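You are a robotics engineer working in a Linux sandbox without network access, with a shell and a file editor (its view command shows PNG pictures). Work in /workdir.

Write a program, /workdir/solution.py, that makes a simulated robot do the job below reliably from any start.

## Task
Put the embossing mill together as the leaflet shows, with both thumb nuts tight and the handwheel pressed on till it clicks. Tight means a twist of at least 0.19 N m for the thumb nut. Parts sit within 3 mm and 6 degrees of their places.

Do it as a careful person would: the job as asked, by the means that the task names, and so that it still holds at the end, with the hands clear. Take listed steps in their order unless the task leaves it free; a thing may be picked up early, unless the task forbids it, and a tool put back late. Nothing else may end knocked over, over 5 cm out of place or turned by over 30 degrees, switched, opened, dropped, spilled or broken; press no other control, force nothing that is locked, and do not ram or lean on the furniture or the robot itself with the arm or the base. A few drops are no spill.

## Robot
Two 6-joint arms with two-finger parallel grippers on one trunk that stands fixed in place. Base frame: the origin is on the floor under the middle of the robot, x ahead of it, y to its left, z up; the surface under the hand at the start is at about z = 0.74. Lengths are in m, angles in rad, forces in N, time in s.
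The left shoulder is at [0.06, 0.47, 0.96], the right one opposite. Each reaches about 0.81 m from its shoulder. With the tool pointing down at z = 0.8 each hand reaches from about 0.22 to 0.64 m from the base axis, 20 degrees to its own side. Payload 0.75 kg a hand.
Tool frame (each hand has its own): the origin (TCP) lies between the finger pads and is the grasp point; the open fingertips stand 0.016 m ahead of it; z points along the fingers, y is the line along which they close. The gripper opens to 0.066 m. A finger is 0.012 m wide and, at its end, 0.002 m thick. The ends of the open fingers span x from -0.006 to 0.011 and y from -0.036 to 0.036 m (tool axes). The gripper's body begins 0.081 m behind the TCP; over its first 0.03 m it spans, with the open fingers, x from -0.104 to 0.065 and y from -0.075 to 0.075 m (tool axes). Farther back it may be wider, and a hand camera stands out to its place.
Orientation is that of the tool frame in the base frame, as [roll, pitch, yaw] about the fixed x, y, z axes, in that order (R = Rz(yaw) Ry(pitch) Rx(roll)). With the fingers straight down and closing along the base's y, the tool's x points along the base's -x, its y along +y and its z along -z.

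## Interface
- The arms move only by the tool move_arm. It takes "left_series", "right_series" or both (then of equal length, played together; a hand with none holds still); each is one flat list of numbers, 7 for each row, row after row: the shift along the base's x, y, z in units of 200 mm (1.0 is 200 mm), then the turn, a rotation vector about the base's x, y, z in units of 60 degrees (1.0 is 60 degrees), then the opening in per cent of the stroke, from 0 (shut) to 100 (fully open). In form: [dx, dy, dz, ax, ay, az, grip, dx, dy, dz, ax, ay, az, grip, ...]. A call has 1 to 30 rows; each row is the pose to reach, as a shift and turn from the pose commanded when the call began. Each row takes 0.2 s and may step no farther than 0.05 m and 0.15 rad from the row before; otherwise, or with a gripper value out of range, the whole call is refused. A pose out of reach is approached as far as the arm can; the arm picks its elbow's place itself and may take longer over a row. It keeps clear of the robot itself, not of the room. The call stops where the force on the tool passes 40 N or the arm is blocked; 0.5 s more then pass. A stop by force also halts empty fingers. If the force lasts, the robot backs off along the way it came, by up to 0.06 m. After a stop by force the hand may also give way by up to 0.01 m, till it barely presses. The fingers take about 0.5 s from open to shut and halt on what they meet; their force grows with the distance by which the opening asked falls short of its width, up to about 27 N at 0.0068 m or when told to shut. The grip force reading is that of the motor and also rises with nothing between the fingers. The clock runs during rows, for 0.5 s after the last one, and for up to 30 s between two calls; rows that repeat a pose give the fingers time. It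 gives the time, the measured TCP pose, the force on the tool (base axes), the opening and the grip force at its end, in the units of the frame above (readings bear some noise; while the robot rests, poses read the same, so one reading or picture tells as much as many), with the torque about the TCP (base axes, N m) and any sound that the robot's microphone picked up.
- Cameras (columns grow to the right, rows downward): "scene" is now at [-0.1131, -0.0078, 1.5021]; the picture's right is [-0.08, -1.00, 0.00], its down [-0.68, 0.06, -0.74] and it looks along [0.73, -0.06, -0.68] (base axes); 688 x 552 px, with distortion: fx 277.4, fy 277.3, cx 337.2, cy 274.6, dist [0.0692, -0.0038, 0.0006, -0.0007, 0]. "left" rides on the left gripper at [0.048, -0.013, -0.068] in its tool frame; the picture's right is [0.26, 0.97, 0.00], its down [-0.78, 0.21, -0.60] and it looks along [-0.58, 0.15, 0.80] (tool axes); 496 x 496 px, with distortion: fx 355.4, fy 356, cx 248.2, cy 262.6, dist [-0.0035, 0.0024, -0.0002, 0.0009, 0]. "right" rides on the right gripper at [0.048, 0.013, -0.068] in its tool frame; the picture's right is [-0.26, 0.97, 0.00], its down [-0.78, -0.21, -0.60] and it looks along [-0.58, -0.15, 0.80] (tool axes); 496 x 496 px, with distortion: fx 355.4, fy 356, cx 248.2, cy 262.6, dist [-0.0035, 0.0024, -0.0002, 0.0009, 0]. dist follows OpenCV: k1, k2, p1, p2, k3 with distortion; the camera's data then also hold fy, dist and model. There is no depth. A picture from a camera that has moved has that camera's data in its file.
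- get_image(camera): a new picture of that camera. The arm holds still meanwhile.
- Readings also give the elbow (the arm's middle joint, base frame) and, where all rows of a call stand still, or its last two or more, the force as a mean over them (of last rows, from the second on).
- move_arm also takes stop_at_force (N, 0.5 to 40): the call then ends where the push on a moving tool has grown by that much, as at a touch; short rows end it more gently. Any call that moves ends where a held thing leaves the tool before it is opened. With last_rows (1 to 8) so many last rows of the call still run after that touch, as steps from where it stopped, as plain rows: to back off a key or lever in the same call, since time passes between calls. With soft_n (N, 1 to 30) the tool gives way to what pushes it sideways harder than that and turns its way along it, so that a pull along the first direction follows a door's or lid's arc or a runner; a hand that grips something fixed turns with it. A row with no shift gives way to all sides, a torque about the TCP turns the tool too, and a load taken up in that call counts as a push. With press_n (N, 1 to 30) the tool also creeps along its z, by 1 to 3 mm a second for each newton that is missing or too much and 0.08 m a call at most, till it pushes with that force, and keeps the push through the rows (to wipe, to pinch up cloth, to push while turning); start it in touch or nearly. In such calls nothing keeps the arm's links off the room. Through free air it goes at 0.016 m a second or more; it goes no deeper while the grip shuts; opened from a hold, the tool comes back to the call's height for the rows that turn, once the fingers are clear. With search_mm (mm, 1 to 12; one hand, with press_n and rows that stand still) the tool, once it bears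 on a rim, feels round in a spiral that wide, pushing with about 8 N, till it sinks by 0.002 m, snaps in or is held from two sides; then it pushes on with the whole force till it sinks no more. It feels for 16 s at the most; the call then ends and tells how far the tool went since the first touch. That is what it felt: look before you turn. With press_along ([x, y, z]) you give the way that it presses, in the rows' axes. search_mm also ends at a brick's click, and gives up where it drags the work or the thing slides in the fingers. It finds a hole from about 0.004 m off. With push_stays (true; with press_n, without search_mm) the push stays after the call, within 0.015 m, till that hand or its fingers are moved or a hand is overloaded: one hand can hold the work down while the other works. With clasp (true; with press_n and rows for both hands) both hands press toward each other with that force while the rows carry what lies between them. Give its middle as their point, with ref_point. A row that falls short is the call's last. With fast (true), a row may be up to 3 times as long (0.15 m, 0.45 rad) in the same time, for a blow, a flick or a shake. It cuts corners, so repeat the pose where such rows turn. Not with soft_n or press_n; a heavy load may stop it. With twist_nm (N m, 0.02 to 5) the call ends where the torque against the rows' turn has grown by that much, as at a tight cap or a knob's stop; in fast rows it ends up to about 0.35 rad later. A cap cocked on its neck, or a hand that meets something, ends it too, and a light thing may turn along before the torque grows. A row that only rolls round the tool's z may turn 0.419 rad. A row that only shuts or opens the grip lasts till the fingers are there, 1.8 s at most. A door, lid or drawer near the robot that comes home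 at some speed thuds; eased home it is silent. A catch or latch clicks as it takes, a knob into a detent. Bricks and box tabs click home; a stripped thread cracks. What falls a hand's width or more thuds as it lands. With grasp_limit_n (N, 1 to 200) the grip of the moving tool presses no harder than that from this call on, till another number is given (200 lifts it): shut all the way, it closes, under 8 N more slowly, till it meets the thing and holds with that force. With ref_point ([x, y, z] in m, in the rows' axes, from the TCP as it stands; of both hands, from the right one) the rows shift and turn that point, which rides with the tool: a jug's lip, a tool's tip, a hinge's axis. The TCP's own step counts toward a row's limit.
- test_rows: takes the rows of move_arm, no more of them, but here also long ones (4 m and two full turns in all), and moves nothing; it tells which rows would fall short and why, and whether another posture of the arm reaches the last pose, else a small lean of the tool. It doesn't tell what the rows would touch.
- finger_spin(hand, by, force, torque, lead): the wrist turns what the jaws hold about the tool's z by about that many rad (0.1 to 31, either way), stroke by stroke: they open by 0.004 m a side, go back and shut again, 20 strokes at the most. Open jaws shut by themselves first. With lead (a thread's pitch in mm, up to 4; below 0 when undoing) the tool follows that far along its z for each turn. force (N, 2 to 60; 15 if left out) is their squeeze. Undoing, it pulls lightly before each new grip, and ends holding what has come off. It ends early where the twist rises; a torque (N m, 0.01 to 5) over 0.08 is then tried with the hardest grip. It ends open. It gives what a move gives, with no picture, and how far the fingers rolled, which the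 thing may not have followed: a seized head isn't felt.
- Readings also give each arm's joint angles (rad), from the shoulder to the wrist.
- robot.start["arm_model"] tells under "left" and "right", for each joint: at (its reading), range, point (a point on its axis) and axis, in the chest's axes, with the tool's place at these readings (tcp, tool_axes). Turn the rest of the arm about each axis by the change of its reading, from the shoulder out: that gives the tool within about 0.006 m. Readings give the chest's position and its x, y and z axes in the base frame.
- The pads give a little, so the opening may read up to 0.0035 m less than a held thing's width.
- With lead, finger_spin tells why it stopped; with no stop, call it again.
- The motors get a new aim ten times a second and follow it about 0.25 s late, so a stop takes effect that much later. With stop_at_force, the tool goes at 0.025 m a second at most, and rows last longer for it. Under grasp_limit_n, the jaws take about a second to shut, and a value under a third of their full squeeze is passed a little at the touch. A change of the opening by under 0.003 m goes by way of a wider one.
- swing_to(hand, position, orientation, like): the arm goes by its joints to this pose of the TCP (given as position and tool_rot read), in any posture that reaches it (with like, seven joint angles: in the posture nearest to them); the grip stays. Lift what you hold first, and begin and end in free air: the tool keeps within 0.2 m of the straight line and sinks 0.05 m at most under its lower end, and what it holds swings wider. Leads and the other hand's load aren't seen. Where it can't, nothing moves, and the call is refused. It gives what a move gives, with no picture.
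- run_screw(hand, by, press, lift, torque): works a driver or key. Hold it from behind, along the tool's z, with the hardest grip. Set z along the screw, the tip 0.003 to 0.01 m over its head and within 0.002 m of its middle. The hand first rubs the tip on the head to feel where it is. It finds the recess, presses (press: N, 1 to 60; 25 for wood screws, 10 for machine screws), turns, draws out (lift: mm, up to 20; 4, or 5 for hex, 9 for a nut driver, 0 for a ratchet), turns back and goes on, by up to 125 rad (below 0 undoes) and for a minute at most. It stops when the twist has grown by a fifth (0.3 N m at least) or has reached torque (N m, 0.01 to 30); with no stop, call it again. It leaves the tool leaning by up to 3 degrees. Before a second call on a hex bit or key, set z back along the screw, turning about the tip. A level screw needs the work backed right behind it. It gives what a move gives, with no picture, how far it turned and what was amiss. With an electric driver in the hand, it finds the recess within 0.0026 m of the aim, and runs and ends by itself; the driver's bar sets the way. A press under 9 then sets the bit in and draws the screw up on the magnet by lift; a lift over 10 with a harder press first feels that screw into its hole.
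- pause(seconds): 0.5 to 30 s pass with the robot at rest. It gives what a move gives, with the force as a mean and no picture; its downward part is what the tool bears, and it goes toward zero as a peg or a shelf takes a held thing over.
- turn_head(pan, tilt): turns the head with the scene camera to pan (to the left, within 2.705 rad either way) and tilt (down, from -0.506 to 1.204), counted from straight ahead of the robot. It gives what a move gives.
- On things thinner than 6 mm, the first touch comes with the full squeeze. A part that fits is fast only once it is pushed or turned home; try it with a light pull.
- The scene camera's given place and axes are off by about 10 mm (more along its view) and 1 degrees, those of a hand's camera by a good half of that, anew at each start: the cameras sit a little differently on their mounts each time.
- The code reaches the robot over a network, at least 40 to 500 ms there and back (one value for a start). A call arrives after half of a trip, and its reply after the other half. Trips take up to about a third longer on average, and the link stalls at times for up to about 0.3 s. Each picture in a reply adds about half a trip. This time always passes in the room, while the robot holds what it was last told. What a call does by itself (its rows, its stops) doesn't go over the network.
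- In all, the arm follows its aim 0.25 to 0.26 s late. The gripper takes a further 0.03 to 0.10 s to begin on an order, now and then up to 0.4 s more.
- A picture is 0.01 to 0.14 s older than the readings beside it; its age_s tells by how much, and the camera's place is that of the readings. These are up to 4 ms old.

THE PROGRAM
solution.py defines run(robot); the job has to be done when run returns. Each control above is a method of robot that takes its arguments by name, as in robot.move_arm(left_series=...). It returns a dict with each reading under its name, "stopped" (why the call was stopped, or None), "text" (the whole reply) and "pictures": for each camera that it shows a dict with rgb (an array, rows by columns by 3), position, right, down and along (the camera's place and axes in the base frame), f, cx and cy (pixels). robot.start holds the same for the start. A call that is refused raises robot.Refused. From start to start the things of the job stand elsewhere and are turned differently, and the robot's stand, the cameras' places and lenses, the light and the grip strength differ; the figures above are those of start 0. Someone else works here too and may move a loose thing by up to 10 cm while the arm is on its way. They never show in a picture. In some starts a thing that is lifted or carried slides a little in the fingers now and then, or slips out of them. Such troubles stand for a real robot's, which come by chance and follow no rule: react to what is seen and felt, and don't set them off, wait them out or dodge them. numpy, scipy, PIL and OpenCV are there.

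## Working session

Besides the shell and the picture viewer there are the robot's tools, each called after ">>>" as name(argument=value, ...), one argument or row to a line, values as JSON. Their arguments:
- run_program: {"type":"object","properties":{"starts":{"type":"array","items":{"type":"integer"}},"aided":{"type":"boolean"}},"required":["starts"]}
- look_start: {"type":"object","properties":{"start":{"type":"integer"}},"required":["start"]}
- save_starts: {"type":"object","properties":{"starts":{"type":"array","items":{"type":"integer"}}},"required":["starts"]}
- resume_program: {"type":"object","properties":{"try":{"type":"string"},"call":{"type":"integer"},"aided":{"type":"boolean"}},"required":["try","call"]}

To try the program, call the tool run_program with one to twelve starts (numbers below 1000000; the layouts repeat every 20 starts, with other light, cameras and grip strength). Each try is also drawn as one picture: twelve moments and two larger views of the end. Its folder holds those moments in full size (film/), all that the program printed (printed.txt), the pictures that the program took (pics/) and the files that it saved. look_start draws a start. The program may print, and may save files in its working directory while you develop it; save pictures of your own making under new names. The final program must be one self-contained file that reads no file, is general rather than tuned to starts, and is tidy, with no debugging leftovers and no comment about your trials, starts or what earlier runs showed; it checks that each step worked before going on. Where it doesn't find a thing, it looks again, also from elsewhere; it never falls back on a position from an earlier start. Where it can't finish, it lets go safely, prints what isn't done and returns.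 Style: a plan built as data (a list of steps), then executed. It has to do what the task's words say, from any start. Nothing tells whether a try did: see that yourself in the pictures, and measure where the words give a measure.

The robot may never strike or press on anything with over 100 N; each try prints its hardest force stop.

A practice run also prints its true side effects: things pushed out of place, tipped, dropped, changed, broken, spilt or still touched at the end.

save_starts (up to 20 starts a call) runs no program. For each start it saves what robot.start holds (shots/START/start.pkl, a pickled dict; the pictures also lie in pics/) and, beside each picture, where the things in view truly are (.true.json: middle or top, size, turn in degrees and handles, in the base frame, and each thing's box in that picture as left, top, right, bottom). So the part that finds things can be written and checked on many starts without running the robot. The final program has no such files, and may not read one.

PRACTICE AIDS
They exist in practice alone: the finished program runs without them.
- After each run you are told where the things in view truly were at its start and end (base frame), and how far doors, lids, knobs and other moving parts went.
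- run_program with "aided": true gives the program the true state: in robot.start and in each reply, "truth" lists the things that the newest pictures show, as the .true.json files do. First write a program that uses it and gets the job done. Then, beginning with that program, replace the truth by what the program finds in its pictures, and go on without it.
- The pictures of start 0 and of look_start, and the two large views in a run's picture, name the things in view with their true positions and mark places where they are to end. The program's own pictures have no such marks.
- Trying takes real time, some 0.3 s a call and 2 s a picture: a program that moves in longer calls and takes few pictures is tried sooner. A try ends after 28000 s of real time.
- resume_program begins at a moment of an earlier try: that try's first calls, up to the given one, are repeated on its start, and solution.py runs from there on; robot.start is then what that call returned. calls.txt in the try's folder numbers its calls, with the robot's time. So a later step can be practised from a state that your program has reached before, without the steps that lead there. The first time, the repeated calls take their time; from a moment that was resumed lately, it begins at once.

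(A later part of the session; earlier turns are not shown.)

```bash
cd /workdir; cat lg.sh; awk '/=== step 11/,0' runs/040_start33/log.txt | grep -v "^      push\|fit " | cut -c1-190 | head -230
```

```text
#!/bin/bash
# lg.sh RUN [from-regex] : compact log
f=$(ls -d runs/$1* | head -1)/log.txt
grep -vE '^      mv|^    fit|^  P[0-9]|offsets|^      push|^      roll' $f | cut -c1-${2:-170}
=== step 11 thumb nut by the handwheel: call 740, t 964.6, 1017 s real, 153 s cpu
 pick thumb nut at [ 689.15 -290.3   756.91] by right cost 6.5 grip [ 0.  13.  12.4] leans [30, 0]
      mv l c741 err [-1.13  1.77  4.1  -0.57 -1.02  0.02] F [4.1, -2.3, 0.6] w 65.9
      mv r c744 err [-0.4  -5.51  4.35  0.17  0.26 -0.56] F [1.0, 0.3, 1.7] w 65.9
  P120 right call 745 tool [ 655.45 -310.62  824.7 ] w 65.9
      mv r c746 err [-0.52 -1.   -1.58 -0.21  0.05 -0.06] F [-5.9, -1.6, 1.5] w 65.9
  P121 right call 747 tool [ 670.39 -301.72  788.44] w 65.9
      mv r c749 err [-0.1  -0.27  0.56 -0.11 -0.09 -0.25] F [-7.1, -1.4, 1.0] w 33.1
      mv r c750 err [0.6  0.9  0.81 0.08 0.01 0.2 ] F [-6.4, -1.4, 1.6] w 33.1
      mv r c751 err [ 0.92  0.61  1.64  0.16 -0.17 -0.04] F [-1.3, 0.1, 2.6] w 33.1
      mv r c752 err [ 1.32  0.55  1.5   0.27 -0.41 -0.14] F [2.0, 1.6, 5.9] w 33.0
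   shut 23.5 29.0
      mv r c754 err [-1.71 -0.24 -6.44 -0.17  0.57  0.1 ] F [6.4, 0.4, -4.5] w 23.5
      mv r c755 err [ 1.4  -1.24 -0.    0.24  0.12  0.02] F [1.4, 0.5, -3.5] w 23.5
  P122 right call 756 tool [ 682.21 -298.87  911.17] w 23.5
      mv r c757 err [-0.66  0.09  4.55  0.57 -1.14  0.21] F [0.7, -0.6, 1.6] w 23.5
      mv r c758 err [-0.98  1.41 -0.27 -0.21  0.18  0.38] F [-2.5, -2.0, 1.6] w 23.5
      mv r c759 err [ 0.63  0.18 -0.13 -0.   -0.06  0.07] F [1.5, 2.3, -1.5] w 23.5
      mv contact r c760 err [ 0.55  0.42  2.47  0.22  0.03 -0.24] F [-0.7, -0.3, 6.3] w 23.4
      mv r c763 err [ 0.74 -0.85  1.62  0.18 -0.12  0.14] F [-1.4, -0.1, -2.4] w 36.8
      mv r c764 err [ 0.81  1.17  2.21  0.17 -0.3  -0.36] F [3.2, 2.9, 1.0] w 36.8
  P123 right call 765 tool [ 260.69 -254.69  970.  ] w 36.8
      mv r c766 err [-2.41 -2.55 -7.7  -0.55  1.15  0.1 ] F [-4.8, -3.0, 0.0] w 36.8
  P124 right call 767 tool [ 553.12 -289.02  944.2 ] w 36.8
      mv r c768 err [ 2.39  1.82  2.48  0.13 -0.75  0.1 ] F [3.8, 2.4, 0.6] w 36.8
  P125 right call 769 tool [ 341.29 -311.83  970.27] w 36.8
      mv r c770 err [-0.89 -0.21 -6.44 -0.05  0.84  0.25] F [-7.7, -0.6, -0.7] w 36.8
  P126 right call 771 tool [ 603.35 -371.51  949.37] w 36.8
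      mv r c773 err [-1.34 -0.44 -0.4  -0.01  0.34  0.12] F [3.8, 4.6, 0.0] w 36.8
  P127 right call 774 tool [ 293.9  -165.01  967.39] w 36.8
      mv r c775 err [-0.72  0.33 -2.2  -0.27  0.21 -0.3 ] F [1.6, 0.8, 2.3] w 36.8
  P128 right call 776 tool [ 314.65 -222.42  890.79] w 36.8
      mv r c777 err [ 0.78 -1.05 -0.06 -0.02 -0.06  0.29] F [-2.2, -1.6, 1.5] w 36.8
  P129 right call 778 tool [ 320.65 -234.92  893.61] w 36.8
      mv r c779 err [-0.63  0.39  0.12 -0.19 -0.04 -0.16] F [-0.7, -0.7, 1.8] w 36.8
  P130 right call 780 tool [ 314.74 -222.36  893.12] w 36.8
   fit_all 0.54
   examine thumb nut True at [ 339.2  -230.8   754.57] up [-0.99 -0.    0.13]
   loose 17 calls [('thumb nut', 339, -231, 755, 149)]
 pick thumb nut at [ 339.2  -230.8   754.57] by right cost 6.3 grip [  0.   -10.98  18.75] leans [48, 35]
      mv r c783 err [-0.04  1.99  0.19  0.38 -0.02 -0.06] F [0.4, 1.1, 2.3] w 65.3
  P131 right call 784 tool [ 296.   -194.98  806.72] w 65.3
      mv r c785 err [-0.97  0.58 -0.8   0.14 -0.05  0.39] F [-0.9, -1.6, 2.0] w 65.3
  P132 right call 786 tool [ 315.32 -210.18  776.97] w 65.3
      mv r c788 err [ 0.52  0.13  0.46 -0.14  0.05 -0.41] F [-0.9, 0.2, 1.7] w 32.6
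      mv r c789 err [-0.61  0.58 -0.06  0.03  0.13  0.01] F [0.3, 1.6, 0.6] w 32.6
      mv r c790 err [ 0.47  0.45  1.17  0.3   0.05 -0.11] F [-0.3, 1.8, 0.7] w 32.6
      mv r c791 err [ 0.23  0.73  1.26 -0.01 -0.16 -0.12] F [-0.7, 1.8, 2.0] w 32.6
      mv r c792 err [ 0.3  -0.27 -0.4   0.16  0.17  0.26] F [0.5, 2.4, 0.8] w 32.6
   shut 23.099999999999998 28.8
      mv r c794 err [ 0.85  1.31  1.65  0.21 -0.22  0.04] F [1.9, 3.2, -5.6] w 23.1
      mv r c795 err [-2.02 -4.04 -1.75  0.04  0.19 -0.52] F [0.2, 0.6, -2.9] w 23.1
  P133 right call 796 tool [ 329.3  -225.66  902.54] w 23.1
      mv r c798 err [ 2.02 -2.34 -1.39 -0.43  0.06  0.68] F [0.2, -0.8, 1.5] w 23.1
      mv r c799 err [ 0.56 -0.23  0.52  0.2  -0.04  0.05] F [1.0, 0.1, 0.9] w 23.1
      mv contact r c800 err [ 0.57 -0.07  1.21  0.08 -0.36 -0.04] F [-2.5, -1.3, 1.1] w 23.1
      mv r c803 err [-0.56  0.78 -1.07  0.15 -0.21 -0.29] F [-0.3, 0.4, -3.3] w 36.1
 pick thumb nut at [ 330.48 -229.95  747.72] by right cost 0.8 grip [ 0.  -3.4 21. ] leans [2, 0]
      mv r c805 err [-2.36 -1.08  0.73 -0.2  -0.17 -0.32] F [0.2, 1.3, 1.9] w 66.0
  P134 right call 806 tool [ 329.28 -229.55  822.  ] w 66.0
      mv r c807 err [2.1  3.25 0.53 0.03 0.2  0.37] F [-0.7, -1.5, 1.4] w 66.0
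  P135 right call 808 tool [ 334.92 -223.87  779.14] w 66.0
      mv r c810 err [ 0.37 -0.22  1.41  0.21 -0.1   0.01] F [0.4, 0.6, 1.7] w 31.9
      mv r c811 err [ 0.1  -0.56 -0.3  -0.12  0.16 -0.14] F [0.7, 0.6, 2.1] w 31.9
      mv r c812 err [-0.83 -0.75  0.36 -0.    0.21  0.1 ] F [-2.5, -3.0, 4.6] w 31.9
thumb nut by the handwheel: the right hand bears on something
      mv contact r c814 err [-0.24 -0.9  -0.79  0.18 -0.61  0.12] F [0.6, 0.4, -3.1] w 32.1
      mv r c817 err [-0.49  1.45 -3.7   0.05 -0.35 -0.1 ] F [-2.5, -5.4, -1.9] w 65.9
  P136 right call 818 tool [ 246.29  -69.87 1020.19] w 65.9
   offsets [  7.45  -4.81  12.06   4.06 -64.24  36.19] [ -3.1   -2.91  17.06  44.09 -18.6    3.04] [326.09 -13.05 -64.15]
 pick thumb nut at [ 330.64 -228.97  740.96] by right cost 0.9 grip [ 0.  -3.4 21. ] leans [2, 0]
      mv r c820 err [ 1.3   1.87  0.91 -0.06 -0.13  0.03] F [-0.1, 0.0, 1.9] w 65.9
  P137 right call 821 tool [ 331.16 -223.16  815.34] w 65.9
      mv r c822 err [-1.39  0.17  0.22 -0.03 -0.1   0.13] F [0.1, 0.0, 1.3] w 65.9
  P138 right call 823 tool [ 328.95 -225.26  779.83] w 65.9
      mv r c825 err [ 0.41 -0.3   0.55 -0.18  0.2   0.05] F [-2.5, -1.2, 2.1] w 31.7
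      mv r c826 err [ 1.3   1.04  1.47  0.27 -0.26 -0.03] F [1.0, 0.1, 2.0] w 31.7
      mv r c827 err [ 0.58  0.36  0.26  0.3  -0.26 -0.02] F [1.4, 0.0, 1.7] w 31.7
   shut 24.0 28.9
      mv r c829 err [-0.65 -0.02  0.02 -0.14  0.22  0.18] F [2.4, 2.7, -3.2] w 24.0
      mv r c830 err [-0.98  0.08 -2.4   0.01  0.24 -0.02] F [-0.2, -0.6, -3.9] w 24.0
  P139 right call 831 tool [ 329.18 -225.51  898.73] w 24.0
      mv r c832 err [-1.76 -2.72 -4.02 -0.72  0.29 -0.14] F [-5.0, -6.6, -1.3] w 24.0
  P140 right call 833 tool [372.06 -53.69 891.47] w 24.0
   => along 26.67 (26.8) aside 1.62 off [ 1.27 -1.03 26.67 -0.48 -0.65 -0.02]
      mv r c834 err [ 1.27  2.19  3.74  0.15 -0.15  0.09] F [0.0, 0.8, 1.6] w 24.0
      mv r c835 err [-0.81 -1.   -4.73 -0.11  0.25 -0.19] F [6.0, 7.0, -1.4] w 24.0
      mv r c836 err [-0.39 -0.55 -0.27 -0.16  0.27 -0.16] F [-0.2, 0.5, -3.5] w 24.0
      mv r c837 err [ 0.7   0.06 -0.07  0.07 -0.1  -0.  ] F [1.4, 2.0, -0.6] w 24.0
      mv r c838 err [-0.32 -0.78 -0.21 -0.13  0.15  0.24] F [0.5, 0.4, -2.8] w 24.0
      mv r c839 err [ 1.32  1.4   2.36  0.33 -0.24  0.1 ] F [1.0, 1.3, -1.2] w 24.0
  P141 right call 840 tool [373.69 -50.98 886.1 ] w 24.0
   => along 21.35 (21.4) aside 2.42 off [-1.29  2.06 21.35  0.31  0.19  0.15]
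      mv r c841 err [-1.28 -1.36 -2.23 -0.22  0.16 -0.16] F [3.8, 5.3, -0.2] w 24.0
      mv r c842 err [ 1.21  1.07  1.37  0.17 -0.17 -0.13] F [-0.7, -0.5, -2.0] w 24.0
      mv r c843 err [-0.69  0.34 -0.1   0.16  0.09  0.51] F [4.8, 5.5, -1.0] w 24.0
      mv r c844 err [-0.09 -0.19  0.1  -0.12 -0.06 -0.61] F [2.1, 2.7, -1.8] w 24.0
  P142 right call 845 tool [372.38 -53.13 883.83] w 24.0
   => along 19.09 (19.1) aside 0.68 off [ 0.59 -0.15 19.09 -0.08 -0.08 -0.48]
   feel_in (13, 7) True in 10 steps, F [1.6 0.9 0.9]
      mv contact r c856 err [-0.08 -0.51 -1.08 -0.04  0.08  0.38] F [-4.6, -5.7, -1.3] w 24.0
  P143 right call 857 tool [372.15 -53.01 866.66] w 24.0
   => along 2.03 (2.1) aside 0.53 off [ 0.16 -0.45  2.03 -0.03  0.19  0.38]
   shut 24.2 12.9
      roll c859 q6 2.744 twist 0.01 F [1.1, 1.4, -2.4] w 24.2 t 1359.0
      roll c862 q6 -2.742 twist -0.01 F [5.4, 6.8, -0.9] w 42.0 t 1364.4
  P144 right call 863 tool [364.78 -56.64 853.71] w 42.0
   inspect -3.9 (-3.6) score 0.61 frame [326.71 -14.81] -64.2
      mv r c864 err [ 0.88 -0.09 -1.1   0.18 -0.07  0.27] F [4.8, 6.4, -0.8] w 42.0
   shut 23.900000000000002 28.5
      mv contact r c867 err [ 0.1  -0.1   1.49 -0.   -0.12 -0.06] F [1.5, 2.0, 5.2] w 23.9
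      roll c868 q6 -2.503 twist 0.01 F [-2.0, -2.9, 1.2] w 23.9 t 1371.4
      roll c869 q6 -2.255 twist 0.00 F [-0.3, -1.9, 3.4] w 23.9 t 1372.4
      roll c870 q6 -2.004 twist 0.02 F [-2.0, -2.9, 3.2] w 23.9 t 1373.4
      roll c871 q6 -1.752 twist 0.02 F [-1.2, -3.1, 2.5] w 23.9 t 1374.4
      roll c872 q6 -1.510 twist 0.04 F [-4.1, -5.9, 2.6] w 23.9 t 1375.4
      roll c873 q6 -1.257 twist 0.04 F [-3.6, -6.9, 3.0] w 23.9 t 1376.4
      roll c874 q6 -1.007 twist 0.02 F [-1.3, -4.3, 4.6] w 23.9 t 1377.5
      roll c875 q6 -0.759 twist 0.04 F [-3.7, -5.3, 3.3] w 23.9 t 1378.5
      roll c876 q6 -0.508 twist -0.00 F [-3.0, -4.9, 3.8] w 23.9 t 1379.5
      roll c877 q6 -0.260 twist 0.03 F [-4.2, -6.9, 4.0] w 23.9 t 1380.5
      roll c878 q6 -0.009 twist 0.07 F [-1.1, -3.2, 5.6] w 23.9 t 1381.5
      roll c879 q6 0.237 twist 0.05 F [-1.7, -3.0, 5.7] w 23.9 t 1382.5
      roll c880 q6 0.492 twist 0.08 F [-4.1, -6.6, 5.3] w 23.9 t 1383.5
      roll c881 q6 0.742 twist 0.04 F [-2.7, -3.3, 7.2] w 23.9 t 1384.5
      roll c882 q6 0.986 twist 0.09 F [-0.2, -0.6, 9.1] w 23.8 t 1385.5
      roll c883 q6 1.243 twist 0.03 F [0.3, -0.7, 6.1] w 23.6 t 1386.5
      roll c884 q6 1.491 twist 0.06 F [-1.7, -2.5, 5.3] w 22.6 t 1387.5
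      roll c885 q6 1.737 twist 0.07 F [1.1, 1.6, 8.2] w 22.6 t 1388.6
      roll c886 q6 1.986 twist 0.05 F [2.0, 2.9, 9.4] w 22.6 t 1389.6
      roll c887 q6 2.238 twist 0.11 F [2.2, 0.9, 7.7] w 22.6 t 1390.6
      roll c888 q6 2.487 twist 0.07 F [1.3, 0.7, 8.6] w 22.6 t 1391.6
      roll c889 q6 2.740 twist 0.06 F [2.0, 2.1, 6.7] w 22.6 t 1392.6
      roll c892 q6 -2.740 twist -0.00 F [4.1, 5.4, -1.2] w 42.7 t 1398.0
  P145 right call 893 tool [365.09 -55.5  855.87] w 42.7
   inspect -3.7 (-3.4) score 0.59 frame [327.19 -14.51] -64.2
      mv r c894 err [-0.38  0.45 -0.55 -0.56  0.35 -0.03] F [3.8, 7.2, -2.0] w 42.7
   shut 22.3 28.9
      mv contact r c896 err [ 0.08 -0.02  1.51  0.31 -0.22  0.11] F [0.6, 2.2, 7.0] w 22.3
      roll c897 q6 -2.505 twist 0.05 F [-0.7, -0.4, 4.6] w 22.3 t 1403.0
      roll c898 q6 -2.253 twist 0.04 F [-1.4, -1.0, 3.3] w 22.3 t 1404.0
      roll c899 q6 -2.007 twist 0.03 F [-1.7, -2.2, 1.8] w 22.3 t 1405.0
      roll c900 q6 -1.754 twist 0.02 F [-0.1, -2.4, 2.8] w 22.3 t 1406.0
      roll c901 q6 -1.511 twist 0.04 F [-2.6, -3.8, 2.5] w 22.3 t 1407.0
      roll c902 q6 -1.258 twist 0.04 F [-1.1, -1.5, 5.5] w 22.3 t 1408.0
      roll c903 q6 -1.011 twist 0.03 F [-1.8, -3.1, 4.8] w 22.3 t 1409.0
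      roll c904 q6 -0.759 twist 0.02 F [-4.3, -5.0, 3.6] w 22.3 t 1410.0
      roll c905 q6 -0.508 twist 0.00 F [-2.1, -2.1, 5.7] w 22.3 t 1411.0
      roll c906 q6 -0.258 twist 0.02 F [-2.1, -2.9, 3.6] w 22.3 t 1412.0
      roll c907 q6 -0.005 twist 0.06 F [-2.7, -1.9, 4.3] w 22.3 t 1413.1
      roll c908 q6 0.244 twist 0.02 F [-2.9, -3.7, 3.1] w 22.3 t 1414.1
      roll c909 q6 0.492 twist 0.05 F [0.2, -0.5, 6.1] w 22.3 t 1415.2
      roll c910 q6 0.744 twist 0.06 F [0.6, 0.8, 6.4] w 22.3 t 1416.2
      roll c911 q6 0.993 twist 0.03 F [2.2, 2.5, 6.7] w 22.3 t 1417.2
      roll c912 q6 1.241 twist 0.09 F [1.1, 3.4, 8.9] w 22.3 t 1418.2
      roll c913 q6 1.487 twist 0.07 F [1.0, 0.9, 8.6] w 22.3 t 1419.2
      roll c914 q6 1.740 twist 0.07 F [2.8, 3.1, 8.8] w 22.3 t 1420.2
      roll c915 q6 1.990 twist 0.07 F [3.0, 4.1, 8.4] w 22.3 t 1421.2
      roll c916 q6 2.244 twist 0.04 F [2.5, 3.2, 8.5] w 22.3 t 1422.2
      roll c917 q6 2.494 twist 0.03 F [1.0, 0.6, 8.8] w 22.3 t 1423.2
      roll c918 q6 2.738 twist 0.04 F [0.2, 2.2, 8.4] w 22.3 t 1424.2
      roll c921 q6 -2.742 twist -0.02 F [2.9, 3.6, -1.7] w 42.5 t 1429.6
  P146 right call 922 tool [366.02 -56.05 857.35] w 42.5
   inspect -4.2 (-4.0) score 0.55 frame [327.22 -14.57] -64.1
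      mv r c923 err [ 0.38  1.01  0.66  0.35 -0.27  0.15] F [3.1, 5.6, -2.2] w 42.5
   shut 22.4 29.0
      mv contact r c925 err [-0.19 -0.42  0.97  0.28 -0.19 -0.02] F [3.4, 4.3, 8.2] w 22.4
      roll c926 q6 -2.510 twist 0.05 F [-2.2, -2.2, 4.6] w 22.4 t 1435.0
      roll c927 q6 -2.253 twist 0.01 F [0.4, 0.1, 3.2] w 22.4 t 1436.0
      roll c928 q6 -2.005 twist 0.04 F [-2.4, -3.6, 1.8] w 22.4 t 1437.0
      roll c929 q6 -1.759 twist 0.05 F [-4.0, -3.8, 2.2] w 22.4 t 1438.0
      roll c930 q6 -1.508 twist 0.01 F [-3.2, -4.9, 2.0] w 22.4 t 1439.1
      roll c931 q6 -1.260 twist 0.01 F [-4.5, -4.1, 1.1] w 22.4 t 1440.1
      roll c932 q6 -1.009 twist 0.03 F [-3.2, -4.9, 3.1] w 22.4 t 1441.1
      roll c933 q6 -0.757 twist 0.02 F [-3.7, -5.6, 1.1] w 22.4 t 1442.1
      roll c934 q6 -0.508 twist 0.00 F [-2.3, -3.7, 3.7] w 22.4 t 1443.1
      roll c935 q6 -0.260 twist 0.04 F [-1.6, -2.1, 4.7] w 22.4 t 1444.3
      roll c936 q6 -0.009 twist 0.06 F [-0.7, -1.5, 5.9] w 22.4 t 1445.3
      roll c937 q6 0.243 twist 0.05 F [-2.1, -1.7, 6.2] w 22.4 t 1446.3
      roll c938 q6 0.489 twist 0.03 F [0.5, -0.4, 7.9] w 22.5 t 1447.3
      roll c939 q6 0.740 twist 0.11 F [0.2, 0.7, 9.0] w 22.4 t 1448.5
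      roll c940 q6 0.991 twist 0.03 F [-2.1, -1.4, 6.4] w 22.4 t 1449.5
      roll c941 q6 1.236 twist 0.10 F [0.0, -0.3, 7.7] w 22.4 t 1450.5
      roll c942 q6 1.494 twist 0.01 F [-0.2, 0.6, 6.6] w 22.4 t 1451.6
      roll c943 q6 1.740 twist 0.03 F [0.5, 0.3, 7.8] w 22.4 t 1452.7
      roll c944 q6 1.988 twist 0.07 F [0.4, 0.6, 7.8] w 22.4 t 1453.7
      roll c945 q6 2.239 twist 0.02 F [0.8, 0.9, 7.6] w 22.4 t 1454.7
      roll c946 q6 2.491 twist 0.09 F [1.1, 1.6, 8.4] w 22.4 t 1455.7
      roll c947 q6 2.738 twist -0.00 F [1.1, 1.8, 7.3] w 22.4 t 1456.7
      roll c950 q6 -2.738 twist -0.02 F [1.9, 3.2, -1.9] w 42.2 t 1461.9
  P147 right call 951 tool [365.26 -55.9  858.99] w 42.2
   inspect -4.1 (-3.9) score 0.55 frame [327.51 -14.26] -64.2
      mv r c952 err [-1.04  0.41  0.17  0.25  0.09 -0.17] F [3.6, 4.5, -2.2] w 42.2
   shut 22.4 28.7
      mv contact r c954 err [-0.34 -0.2   1.09 -0.12 -0.06 -0.  ] F [-2.6, -4.0, -0.3] w 22.4
      roll c955 q6 -2.503 twist 0.01 F [-2.8, -4.7, 0.9] w 22.4 t 1466.9
      roll c956 q6 -2.258 twist -0.00 F [-2.3, -3.3, 0.0] w 22.4 t 1467.9
      roll c957 q6 -2.009 twist -0.00 F [-0.8, -0.7, -0.5] w 22.4 t 1468.9
      roll c958 q6 -1.756 twist 0.03 F [0.6, -0.3, -0.1] w 22.4 t 1469.9
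      roll c959 q6 -1.506 twist 0.02 F [-1.8, -1.0, 0.2] w 22.4 t 1470.9
      roll c960 q6 -1.258 twist 0.04 F [-1.6, -0.9, 0.3] w 22.4 t 1471.9
      roll c961 q6 -1.009 twist 0.02 F [-1.1, -0.1, 1.5] w 22.4 t 1472.9
      roll c962 q6 -0.756 twist 0.02 F [-1.3, -0.7, 0.8] w 22.4 t 1473.9
      roll c963 q6 -0.510 twist 0.04 F [-2.0, -2.4, -0.9] w 22.4 t 1474.9
      roll c964 q6 -0.260 twist 0.03 F [-1.5, -2.5, -0.4] w 22.4 t 1475.9
      roll c965 q6 -0.003 twist 0.02 F [0.6, 1.4, 1.4] w 22.4 t 1477.0
      roll c966 q6 0.243 twist -0.01 F [1.4, 0.9, 0.0] w 22.4 t 1478.0
      roll c967 q6 0.494 twist 0.04 F [1.2, 0.1, 5.3] w 22.4 t 1479.0
      roll c968 q6 0.742 twist -0.00 F [1.8, 2.1, 5.7] w 22.4 t 1480.0
      roll c969 q6 0.993 twist 0.01 F [3.3, 4.7, 6.8] w 22.4 t 1481.0
      roll c970 q6 1.237 twist 0.09 F [2.5, 2.8, 7.9] w 22.4 t 1482.0
      roll c971 q6 1.496 twist 0.05 F [3.2, 4.7, 6.8] w 22.4 t 1483.0
      roll c972 q6 1.740 twist 0.04 F [-1.1, -1.4, 4.1] w 22.4 t 1484.0
      roll c973 q6 1.990 twist 0.09 F [2.8, 3.6, 8.5] w 22.4 t 1485.0
      roll c974 q6 2.243 twist 0.04 F [0.8, 1.5, 7.9] w 22.4 t 1486.0
      roll c975 q6 2.494 twist 0.02 F [1.3, 1.7, 5.7] w 22.4 t 1487.0
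      roll c976 q6 2.744 twist 0.05 F [2.1, 3.9, 6.3] w 22.4 t 1488.0
thumb nut by the handwheel: the thumb nut goes no farther, -3.9 mm above its bar
      mv contact r c978 err [-1.4  -1.99  0.87 -0.11  0.05 -0.07] F [0.7, 0.6, -1.8] w 30.3
      mv r c982 err [ 0.51 -2.21  1.98  0.12 -0.04 -0.09] F [2.0, 5.1, -1.4] w 65.9
  P148 right call 983 tool [ 248.26  -74.   1025.87] w 65.9
   offsets [  7.54  -4.77  12.25   3.63 -64.77  36.35] [ -3.06  -2.9   17.05  44.11 -18.6    3.03] [328.13  -9.61 -64.24]
      mv r c984 err [-2.66 -3.45  1.84 -0.02 -0.05  0.24] F [-2.7, -3.4, 0.3] w 65.9
  P149 right call 985 tool [373.35 -51.2  901.02] w 65.9
   inspect -4.8 (-4.5) score 0.52 frame [325.04 -13.63] -64.2
      mv r c986 err [ 1.83  3.53  2.39  0.5  -0.22  0.  ] F [4.8, 5.2, -0.6] w 65.9
      roll c987 q6 -2.742 twist 0.02 F [3.5, 5.8, -1.3] w 65.9 t 1509.5
      mv r c988 err [-0.3   3.16 -0.09  0.09 -0.24  0.21] F [-0.3, 0.6, 2.7] w 65.9
   shut 22.599999999999998 29.1
      mv contact r c996 err [ 0.49 -0.2   1.05  0.06 -0.19  0.02] F [3.4, 5.2, 8.5] w 22.6
```

```bash
cd /workdir; python3 v.py 040_start33 122n:110 123n 128n:120 133n:110 135n:110 138n:110 139n:110 143n:110 149n:130; awk '/=== step 11/,0' runs/040_start33/log.txt | grep "fit \|  P1" | cut -c1-190 | sed -n 1,70p; sed -n '/^NUT\|def nut\|thumb nut/,+14p' src/c_models.py
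```

```text
  P120 right call 745 tool [ 655.45 -310.62  824.7 ] w 65.9
    fit thumb nut 0.50 e26 d[-2.5  -0.26  0.93  0.11  0.04  1.22] sd[0.76 0.27 1.47 0.65 0.69 1.14]
    fit thumb nut 0.50 e27 d[-2.72 -0.18  1.39  0.07  0.02  1.13] sd[0.8  0.29 1.59 0.65 0.69 1.15]
  P121 right call 747 tool [ 670.39 -301.72  788.44] w 65.9
    fit thumb nut 0.54 e32 d[-0.59 -0.54  0.4   0.06  0.02  0.03] sd[0.44 0.26 0.73 0.6  0.69 0.93]
  P122 right call 756 tool [ 682.21 -298.87  911.17] w 23.5
    fit thumb nut 0.59 e29 d[-0.07 -0.01 -0.12 -0.16 -0.03  0.05] sd[0.27 0.2  0.38 0.79 1.16 0.88]
    fit thumb nut 0.59 e29 d[ 0.14 -0.25 -0.47  0.58  0.24  0.51] sd[0.36 0.3  0.58 1.25 1.21 1.01]
  P123 right call 765 tool [ 260.69 -254.69  970.  ] w 36.8
  P124 right call 767 tool [ 553.12 -289.02  944.2 ] w 36.8
  P125 right call 769 tool [ 341.29 -311.83  970.27] w 36.8
  P126 right call 771 tool [ 603.35 -371.51  949.37] w 36.8
  P127 right call 774 tool [ 293.9  -165.01  967.39] w 36.8
  P128 right call 776 tool [ 314.65 -222.42  890.79] w 36.8
  P129 right call 778 tool [ 320.65 -234.92  893.61] w 36.8
  P130 right call 780 tool [ 314.74 -222.36  893.12] w 36.8
  P131 right call 784 tool [ 296.   -194.98  806.72] w 65.3
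    fit thumb nut 0.59 e35 d[-1.92  1.54 -4.86  0.    0.02 -1.97] sd[0.86 0.7  0.49 0.7  0.69 1.76]
  P132 right call 786 tool [ 315.32 -210.18  776.97] w 65.3
    fit thumb nut 0.60 e35 d[-0.12 -0.26  0.11 -0.03 -0.04 -0.18] sd[0.57 0.45 0.26 0.69 0.68 1.25]
  P133 right call 796 tool [ 329.3  -225.66  902.54] w 23.1
    fit thumb nut 0.38 e8 d[-0.22 -0.1  -0.89 -0.05 -0.04 -0.13] sd[0.47 0.39 0.28 1.14 1.01 1.05]
    fit thumb nut 0.60 e25 d[ 2.61 -1.22  0.53 -2.07 -3.56  0.85] sd[0.52 0.45 0.34 1.3  1.43 1.08]
  P134 right call 806 tool [ 329.28 -229.55  822.  ] w 66.0
    fit thumb nut 0.60 e37 d[ 0.04  1.79 -6.68  0.01  0.08 -0.03] sd[0.56 0.21 1.2  0.68 0.69 4.79]
  P135 right call 808 tool [ 334.92 -223.87  779.14] w 66.0
    fit thumb nut 0.60 e37 d[ 0.09 -0.8  -0.08  0.1   0.11  0.01] sd[0.39 0.19 0.64 0.66 0.65 1.8 ]
  P136 right call 818 tool [ 246.29  -69.87 1020.19] w 65.9
    fit mill frame 0.59 e127 d[-1.5   1.12 -0.65  0.09  0.4  -0.03] sd[0.32 0.29 0.69 0.29 0.26 0.21]
  P137 right call 821 tool [ 331.16 -223.16  815.34] w 65.9
    fit thumb nut 0.62 e39 d[-0.53 -0.12  1.17 -0.11  0.07 -0.17] sd[0.36 0.33 1.11 0.67 0.68 4.79]
  P138 right call 823 tool [ 328.95 -225.26  779.83] w 65.9
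    fit thumb nut 0.62 e39 d[-0.39 -0.01  0.68 -0.08 -0.03 -0.01] sd[0.28 0.26 0.62 0.67 0.67 1.8 ]
  P139 right call 831 tool [ 329.18 -225.51  898.73] w 24.0
    fit thumb nut 0.55 e22 d[ 0.06 -0.19  0.15 -0.05  0.01  0.  ] sd[0.27 0.25 0.38 0.96 1.13 1.2 ]
    fit thumb nut 0.64 e30 d[ 0.08  0.02  0.31  2.21 -0.84  0.06] sd[0.3  0.34 0.5  1.02 0.98 1.2 ]
  P140 right call 833 tool [372.06 -53.69 891.47] w 24.0
    fit mill frame 0.59 e49 d[-1.55 -1.06  0.55  0.07  0.06 -0.13] sd[0.42 0.52 1.03 0.29 0.3  0.3 ]
    fit thumb nut 0.61 e28 d[-0.02  0.07  0.1  -0.01 -0.08 -0.01] sd[0.27 0.24 0.39 1.03 0.75 1.2 ]
    fit thumb nut 0.62 e28 d[-0.09  0.07  0.22 -0.01 -0.07 -0.01] sd[0.38 0.25 0.54 1.1  0.98 1.2 ]
  P141 right call 840 tool [373.69 -50.98 886.1 ] w 24.0
    fit mill frame 0.58 e51 d[-0.04 -0.43  0.54  0.08  0.06 -0.  ] sd[0.41 0.53 1.03 0.28 0.29 0.3 ]
    fit thumb nut 0.60 e27 d[-0.06  0.06  0.08  0.02 -0.02 -0.01] sd[0.26 0.24 0.38 1.04 0.76 1.2 ]
    fit thumb nut 0.61 e28 d[-0.11  0.05  0.19  0.03 -0.02 -0.01] sd[0.37 0.26 0.52 1.13 1.01 1.2 ]
  P142 right call 845 tool [372.38 -53.13 883.83] w 24.0
    fit mill frame 0.55 e41 d[-0.24  0.62  0.63  0.12  0.04 -0.04] sd[0.49 0.54 1.13 0.32 0.34 0.34]
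    fit thumb nut 0.61 e28 d[-0.05  0.01  0.08  0.02  0.02 -0.  ] sd[0.27 0.24 0.38 1.02 0.75 1.2 ]
    fit thumb nut 0.62 e28 d[-0.15 -0.01  0.22 -0.04  0.15 -0.  ] sd[0.39 0.25 0.53 1.11 1.01 1.2 ]
  P143 right call 857 tool [372.15 -53.01 866.66] w 24.0
    fit mill frame 0.50 e31 d[ 0.29 -0.41  0.4  -0.06 -0.02 -0.  ] sd[0.53 0.61 1.18 0.35 0.36 0.39]
    fit thumb nut 0.57 e24 d[-0.02  0.02  0.05  0.01 -0.02 -0.  ] sd[0.26 0.24 0.38 1.03 0.77 1.2 ]
    fit thumb nut 0.58 e25 d[-0.75 -0.3   0.49 -1.87  3.99  0.01] sd[0.39 0.24 0.51 1.32 1.39 1.2 ]
  P144 right call 863 tool [364.78 -56.64 853.71] w 42.0
    fit mill frame 0.49 e44 d[ 2.04 -0.3  -0.33 -0.06 -0.34  0.12] sd[0.28 0.17 0.51 0.22 0.27 0.14]
    fit thumb nut 0.36 e8 d[ 0.65  0.39 -3.08 -0.45  0.35 -0.01] sd[0.35 0.25 0.76 1.09 1.03 1.5 ]
    fit thumb nut 0.61 e33 d[-0.11  0.33 -5.97  1.71 -1.83 -0.  ] sd[0.47 0.33 0.52 1.34 1.11 5.99]
  P145 right call 893 tool [365.09 -55.5  855.87] w 42.7
    fit mill frame 0.53 e64 d[ 0.77  0.24 -1.33  0.15 -0.86  0.02] sd[0.2  0.15 0.37 0.19 0.16 0.12]
    fit thumb nut 0.59 e31 d[ 0.07 -0.5   0.27  1.57 -0.32  0.02] sd[0.3  0.24 0.41 0.97 0.99 1.5 ]
  P146 right call 922 tool [366.02 -56.05 857.35] w 42.5
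    fit mill frame 0.56 e74 d[ 0.77  0.07 -1.03  0.18 -0.9   0.13] sd[0.14 0.13 0.32 0.16 0.13 0.12]
    fit thumb nut 0.55 e26 d[ 0.27 -0.25 -0.49  0.7   0.28  0.01] sd[0.3  0.26 0.47 1.   1.04 1.5 ]
  P147 right call 951 tool [365.26 -55.9  858.99] w 42.2
    fit mill frame 0.55 e72 d[ 1.06  0.47 -1.2   0.18 -0.91 -0.15] sd[0.15 0.13 0.32 0.16 0.13 0.12]
    fit thumb nut 0.55 e27 d[ 0.26 -0.44  0.07  0.95  0.29  0.02] sd[0.3  0.26 0.47 1.   1.03 1.5 ]
  P148 right call 983 tool [ 248.26  -74.   1025.87] w 65.9
    fit mill frame 0.59 e133 d[-2.44  1.52  0.62 -0.24  0.76 -0.01] sd[0.27 0.26 0.63 0.29 0.25 0.2 ]
  P149 right call 985 tool [373.35 -51.2  901.02] w 65.9
    fit mill frame 0.53 e46 d[-3.09 -4.02  0.01  0.03  0.22  0.03] sd[0.35 0.51 1.08 0.25 0.22 0.23]
    fit thumb nut 0.52 e24 d[ 0.01 -0.75 -0.67  1.34  0.19 -0.01] sd[0.34 0.27 0.84 1.16 1.19 1.5 ]
def nut_shape():
    s = Shape(1.2)
    s.lathe(np.zeros(3), EZ, [(0, 7), (4, 7), (4, 12.1), (15, 12.1)], BRASS)
    for z in (0, 15):
        s.circle((0, 0, z), EZ, 3.2, mark=True)
    return s.done()


def roller_shape(stuff, radius, long_end):
    s = Shape(1.5)
    s.lathe(np.zeros(3), EX, [(-42.5, radius), (42.5, radius)], stuff)
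    collar, short = [(42.5, 7), (46, 7), (47, 6), (47, 5)], [(63.4, 5), (64, 4.4)]
    s.lathe(np.zeros(3), -EX, collar + short, STEEL)
    s.lathe(np.zeros(3), EX, collar + ([(68, 5), (68, 4), (81.2, 4), (84, 2.5)] if long_end else short), STEEL)
    return s.done()
def nut_turning():
    return [(grip((0, 0, 9), EX, side * lean, 3 * np.sin(np.radians(lean))), 23.5, 3)
            for side in SIGNS for lean in SLANTS]


def roller_grips():
    return [(grip((x, 0, 0), side * EY, lean, 4), 30.8, abs(lean) / 15 + abs(x) / 3)
            for x in (0, -8, 8) for side in SIGNS for lean in (0, -10, 10, -15, 15, -30, 30)]


FRAME = Kind('mill frame', frame_shape(), GREEN, [SAME], [SAME])
RUBBER_ROLLER = Kind('rubber roller', roller_shape(BLACK, 15.93, False), BLACK,
                     [turn(EX, a) @ half for a in SPINS for half in HALF_TURN], [SAME], roller_grips(), axis=EX)
BRASS_ROLLER = Kind('brass roller', roller_shape(BRASS, 16.1, True), BRASS,
                    [turn(EX, a) for a in SPINS], [SAME], roller_grips(), axis=EX, flip=turn(EZ, 180))
NUT = Kind('thumb nut', nut_shape(), BRASS, [turn(EZ, a) for a in SPINS], [turn(EY, a) for a in (0, 90, 180, 38)],
           [(grip((0, 0, 5), EX, lean), 23.5, abs(lean) / 10) for lean in (0, -10, 10, -20, 20, -30, 30, -40, 40)],
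           nut_turning(), axis=EZ, flip=about((0, 0, 9.5), EX, 180))
FEED_TABLE = Kind('feed table', plate_shape(29, 28, 1.6, [(-PILLAR[0], 0), (PILLAR[0], 0)], 3.1, WHITE), WHITE,
                  HALF_TURN, [SAME], [(grip((0, y, 2.5), EX, lean), 57.7, abs(lean) / 10 + abs(y))
                                      for y in (0, -5, 5) for lean in range(-25, 26, 5)],
                  [(grip((0, 0, 4), closing, lean), width, 5) for closing, width in ((EX, 57.7), (EY, 55.7))
                   for lean in (*LEANS, 40, -40)], holes=2 * PILLAR[0] * EX)
WHEEL = Kind('handwheel', wheel_shape(), RED, [turn(EX, a) for a in SPINS], [turn(EY, a) for a in (0, 90, -90, -72)],
             [(grip((13.3, 0, 0), -EY, lean, 7), 50.3, abs(lean) / 15) for lean in LEANS],
             [(grip((13.3, 0, 0), side * EY, way * lean, 2.5), 50.3, 3)
              for side in SIGNS for way in SIGNS for lean in (40, 45, 60, 75, 90)],
             steady=8, axis=EX, flip=about((13.3, 0, 0), EZ, 180))

Traceback (most recent call last):
  File "/workdir/v.py", line 25, in <module>
    ims.append(draw(D,int(a[0]),int(a[1]) if len(a)>1 else 248,496 if len(sys.argv)>4 else 700,dots=dots))
                      ~~~^^^^^^
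ValueError: invalid literal for int() with base 10: '122n'
```

View /workdir/pics/m.png

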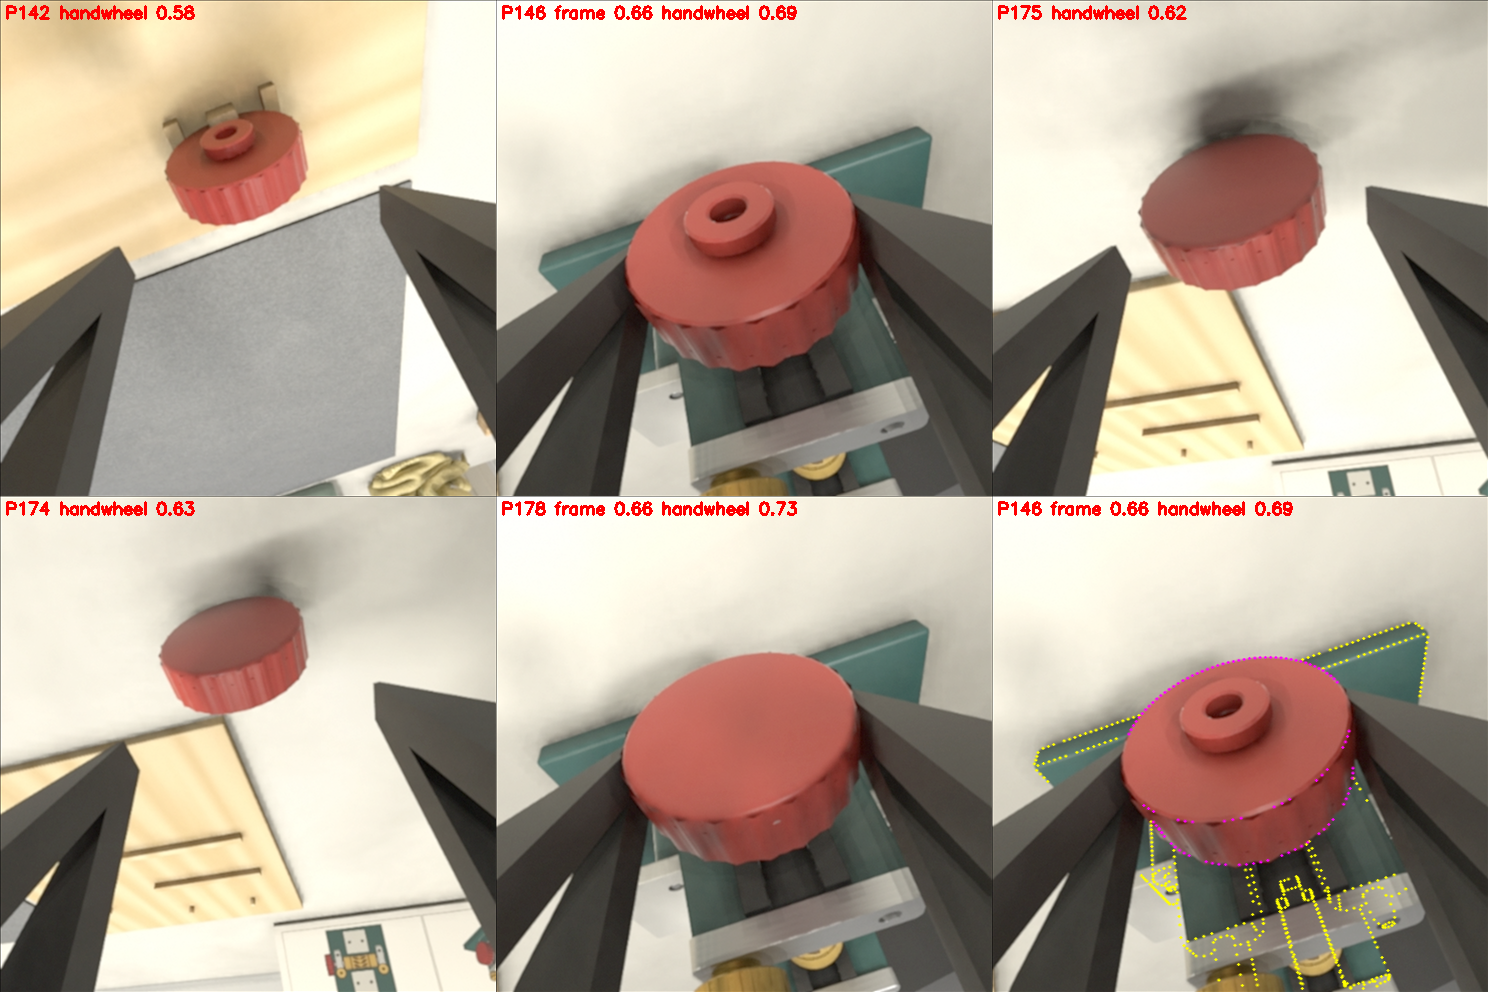

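```bash
cd /workdir; python3 v.py 040_start33 122:110n 123n 128:140n 132:110n 133:110n 135:110n 139:110n 143:110n 149:130n
```

```text
(no output)
```

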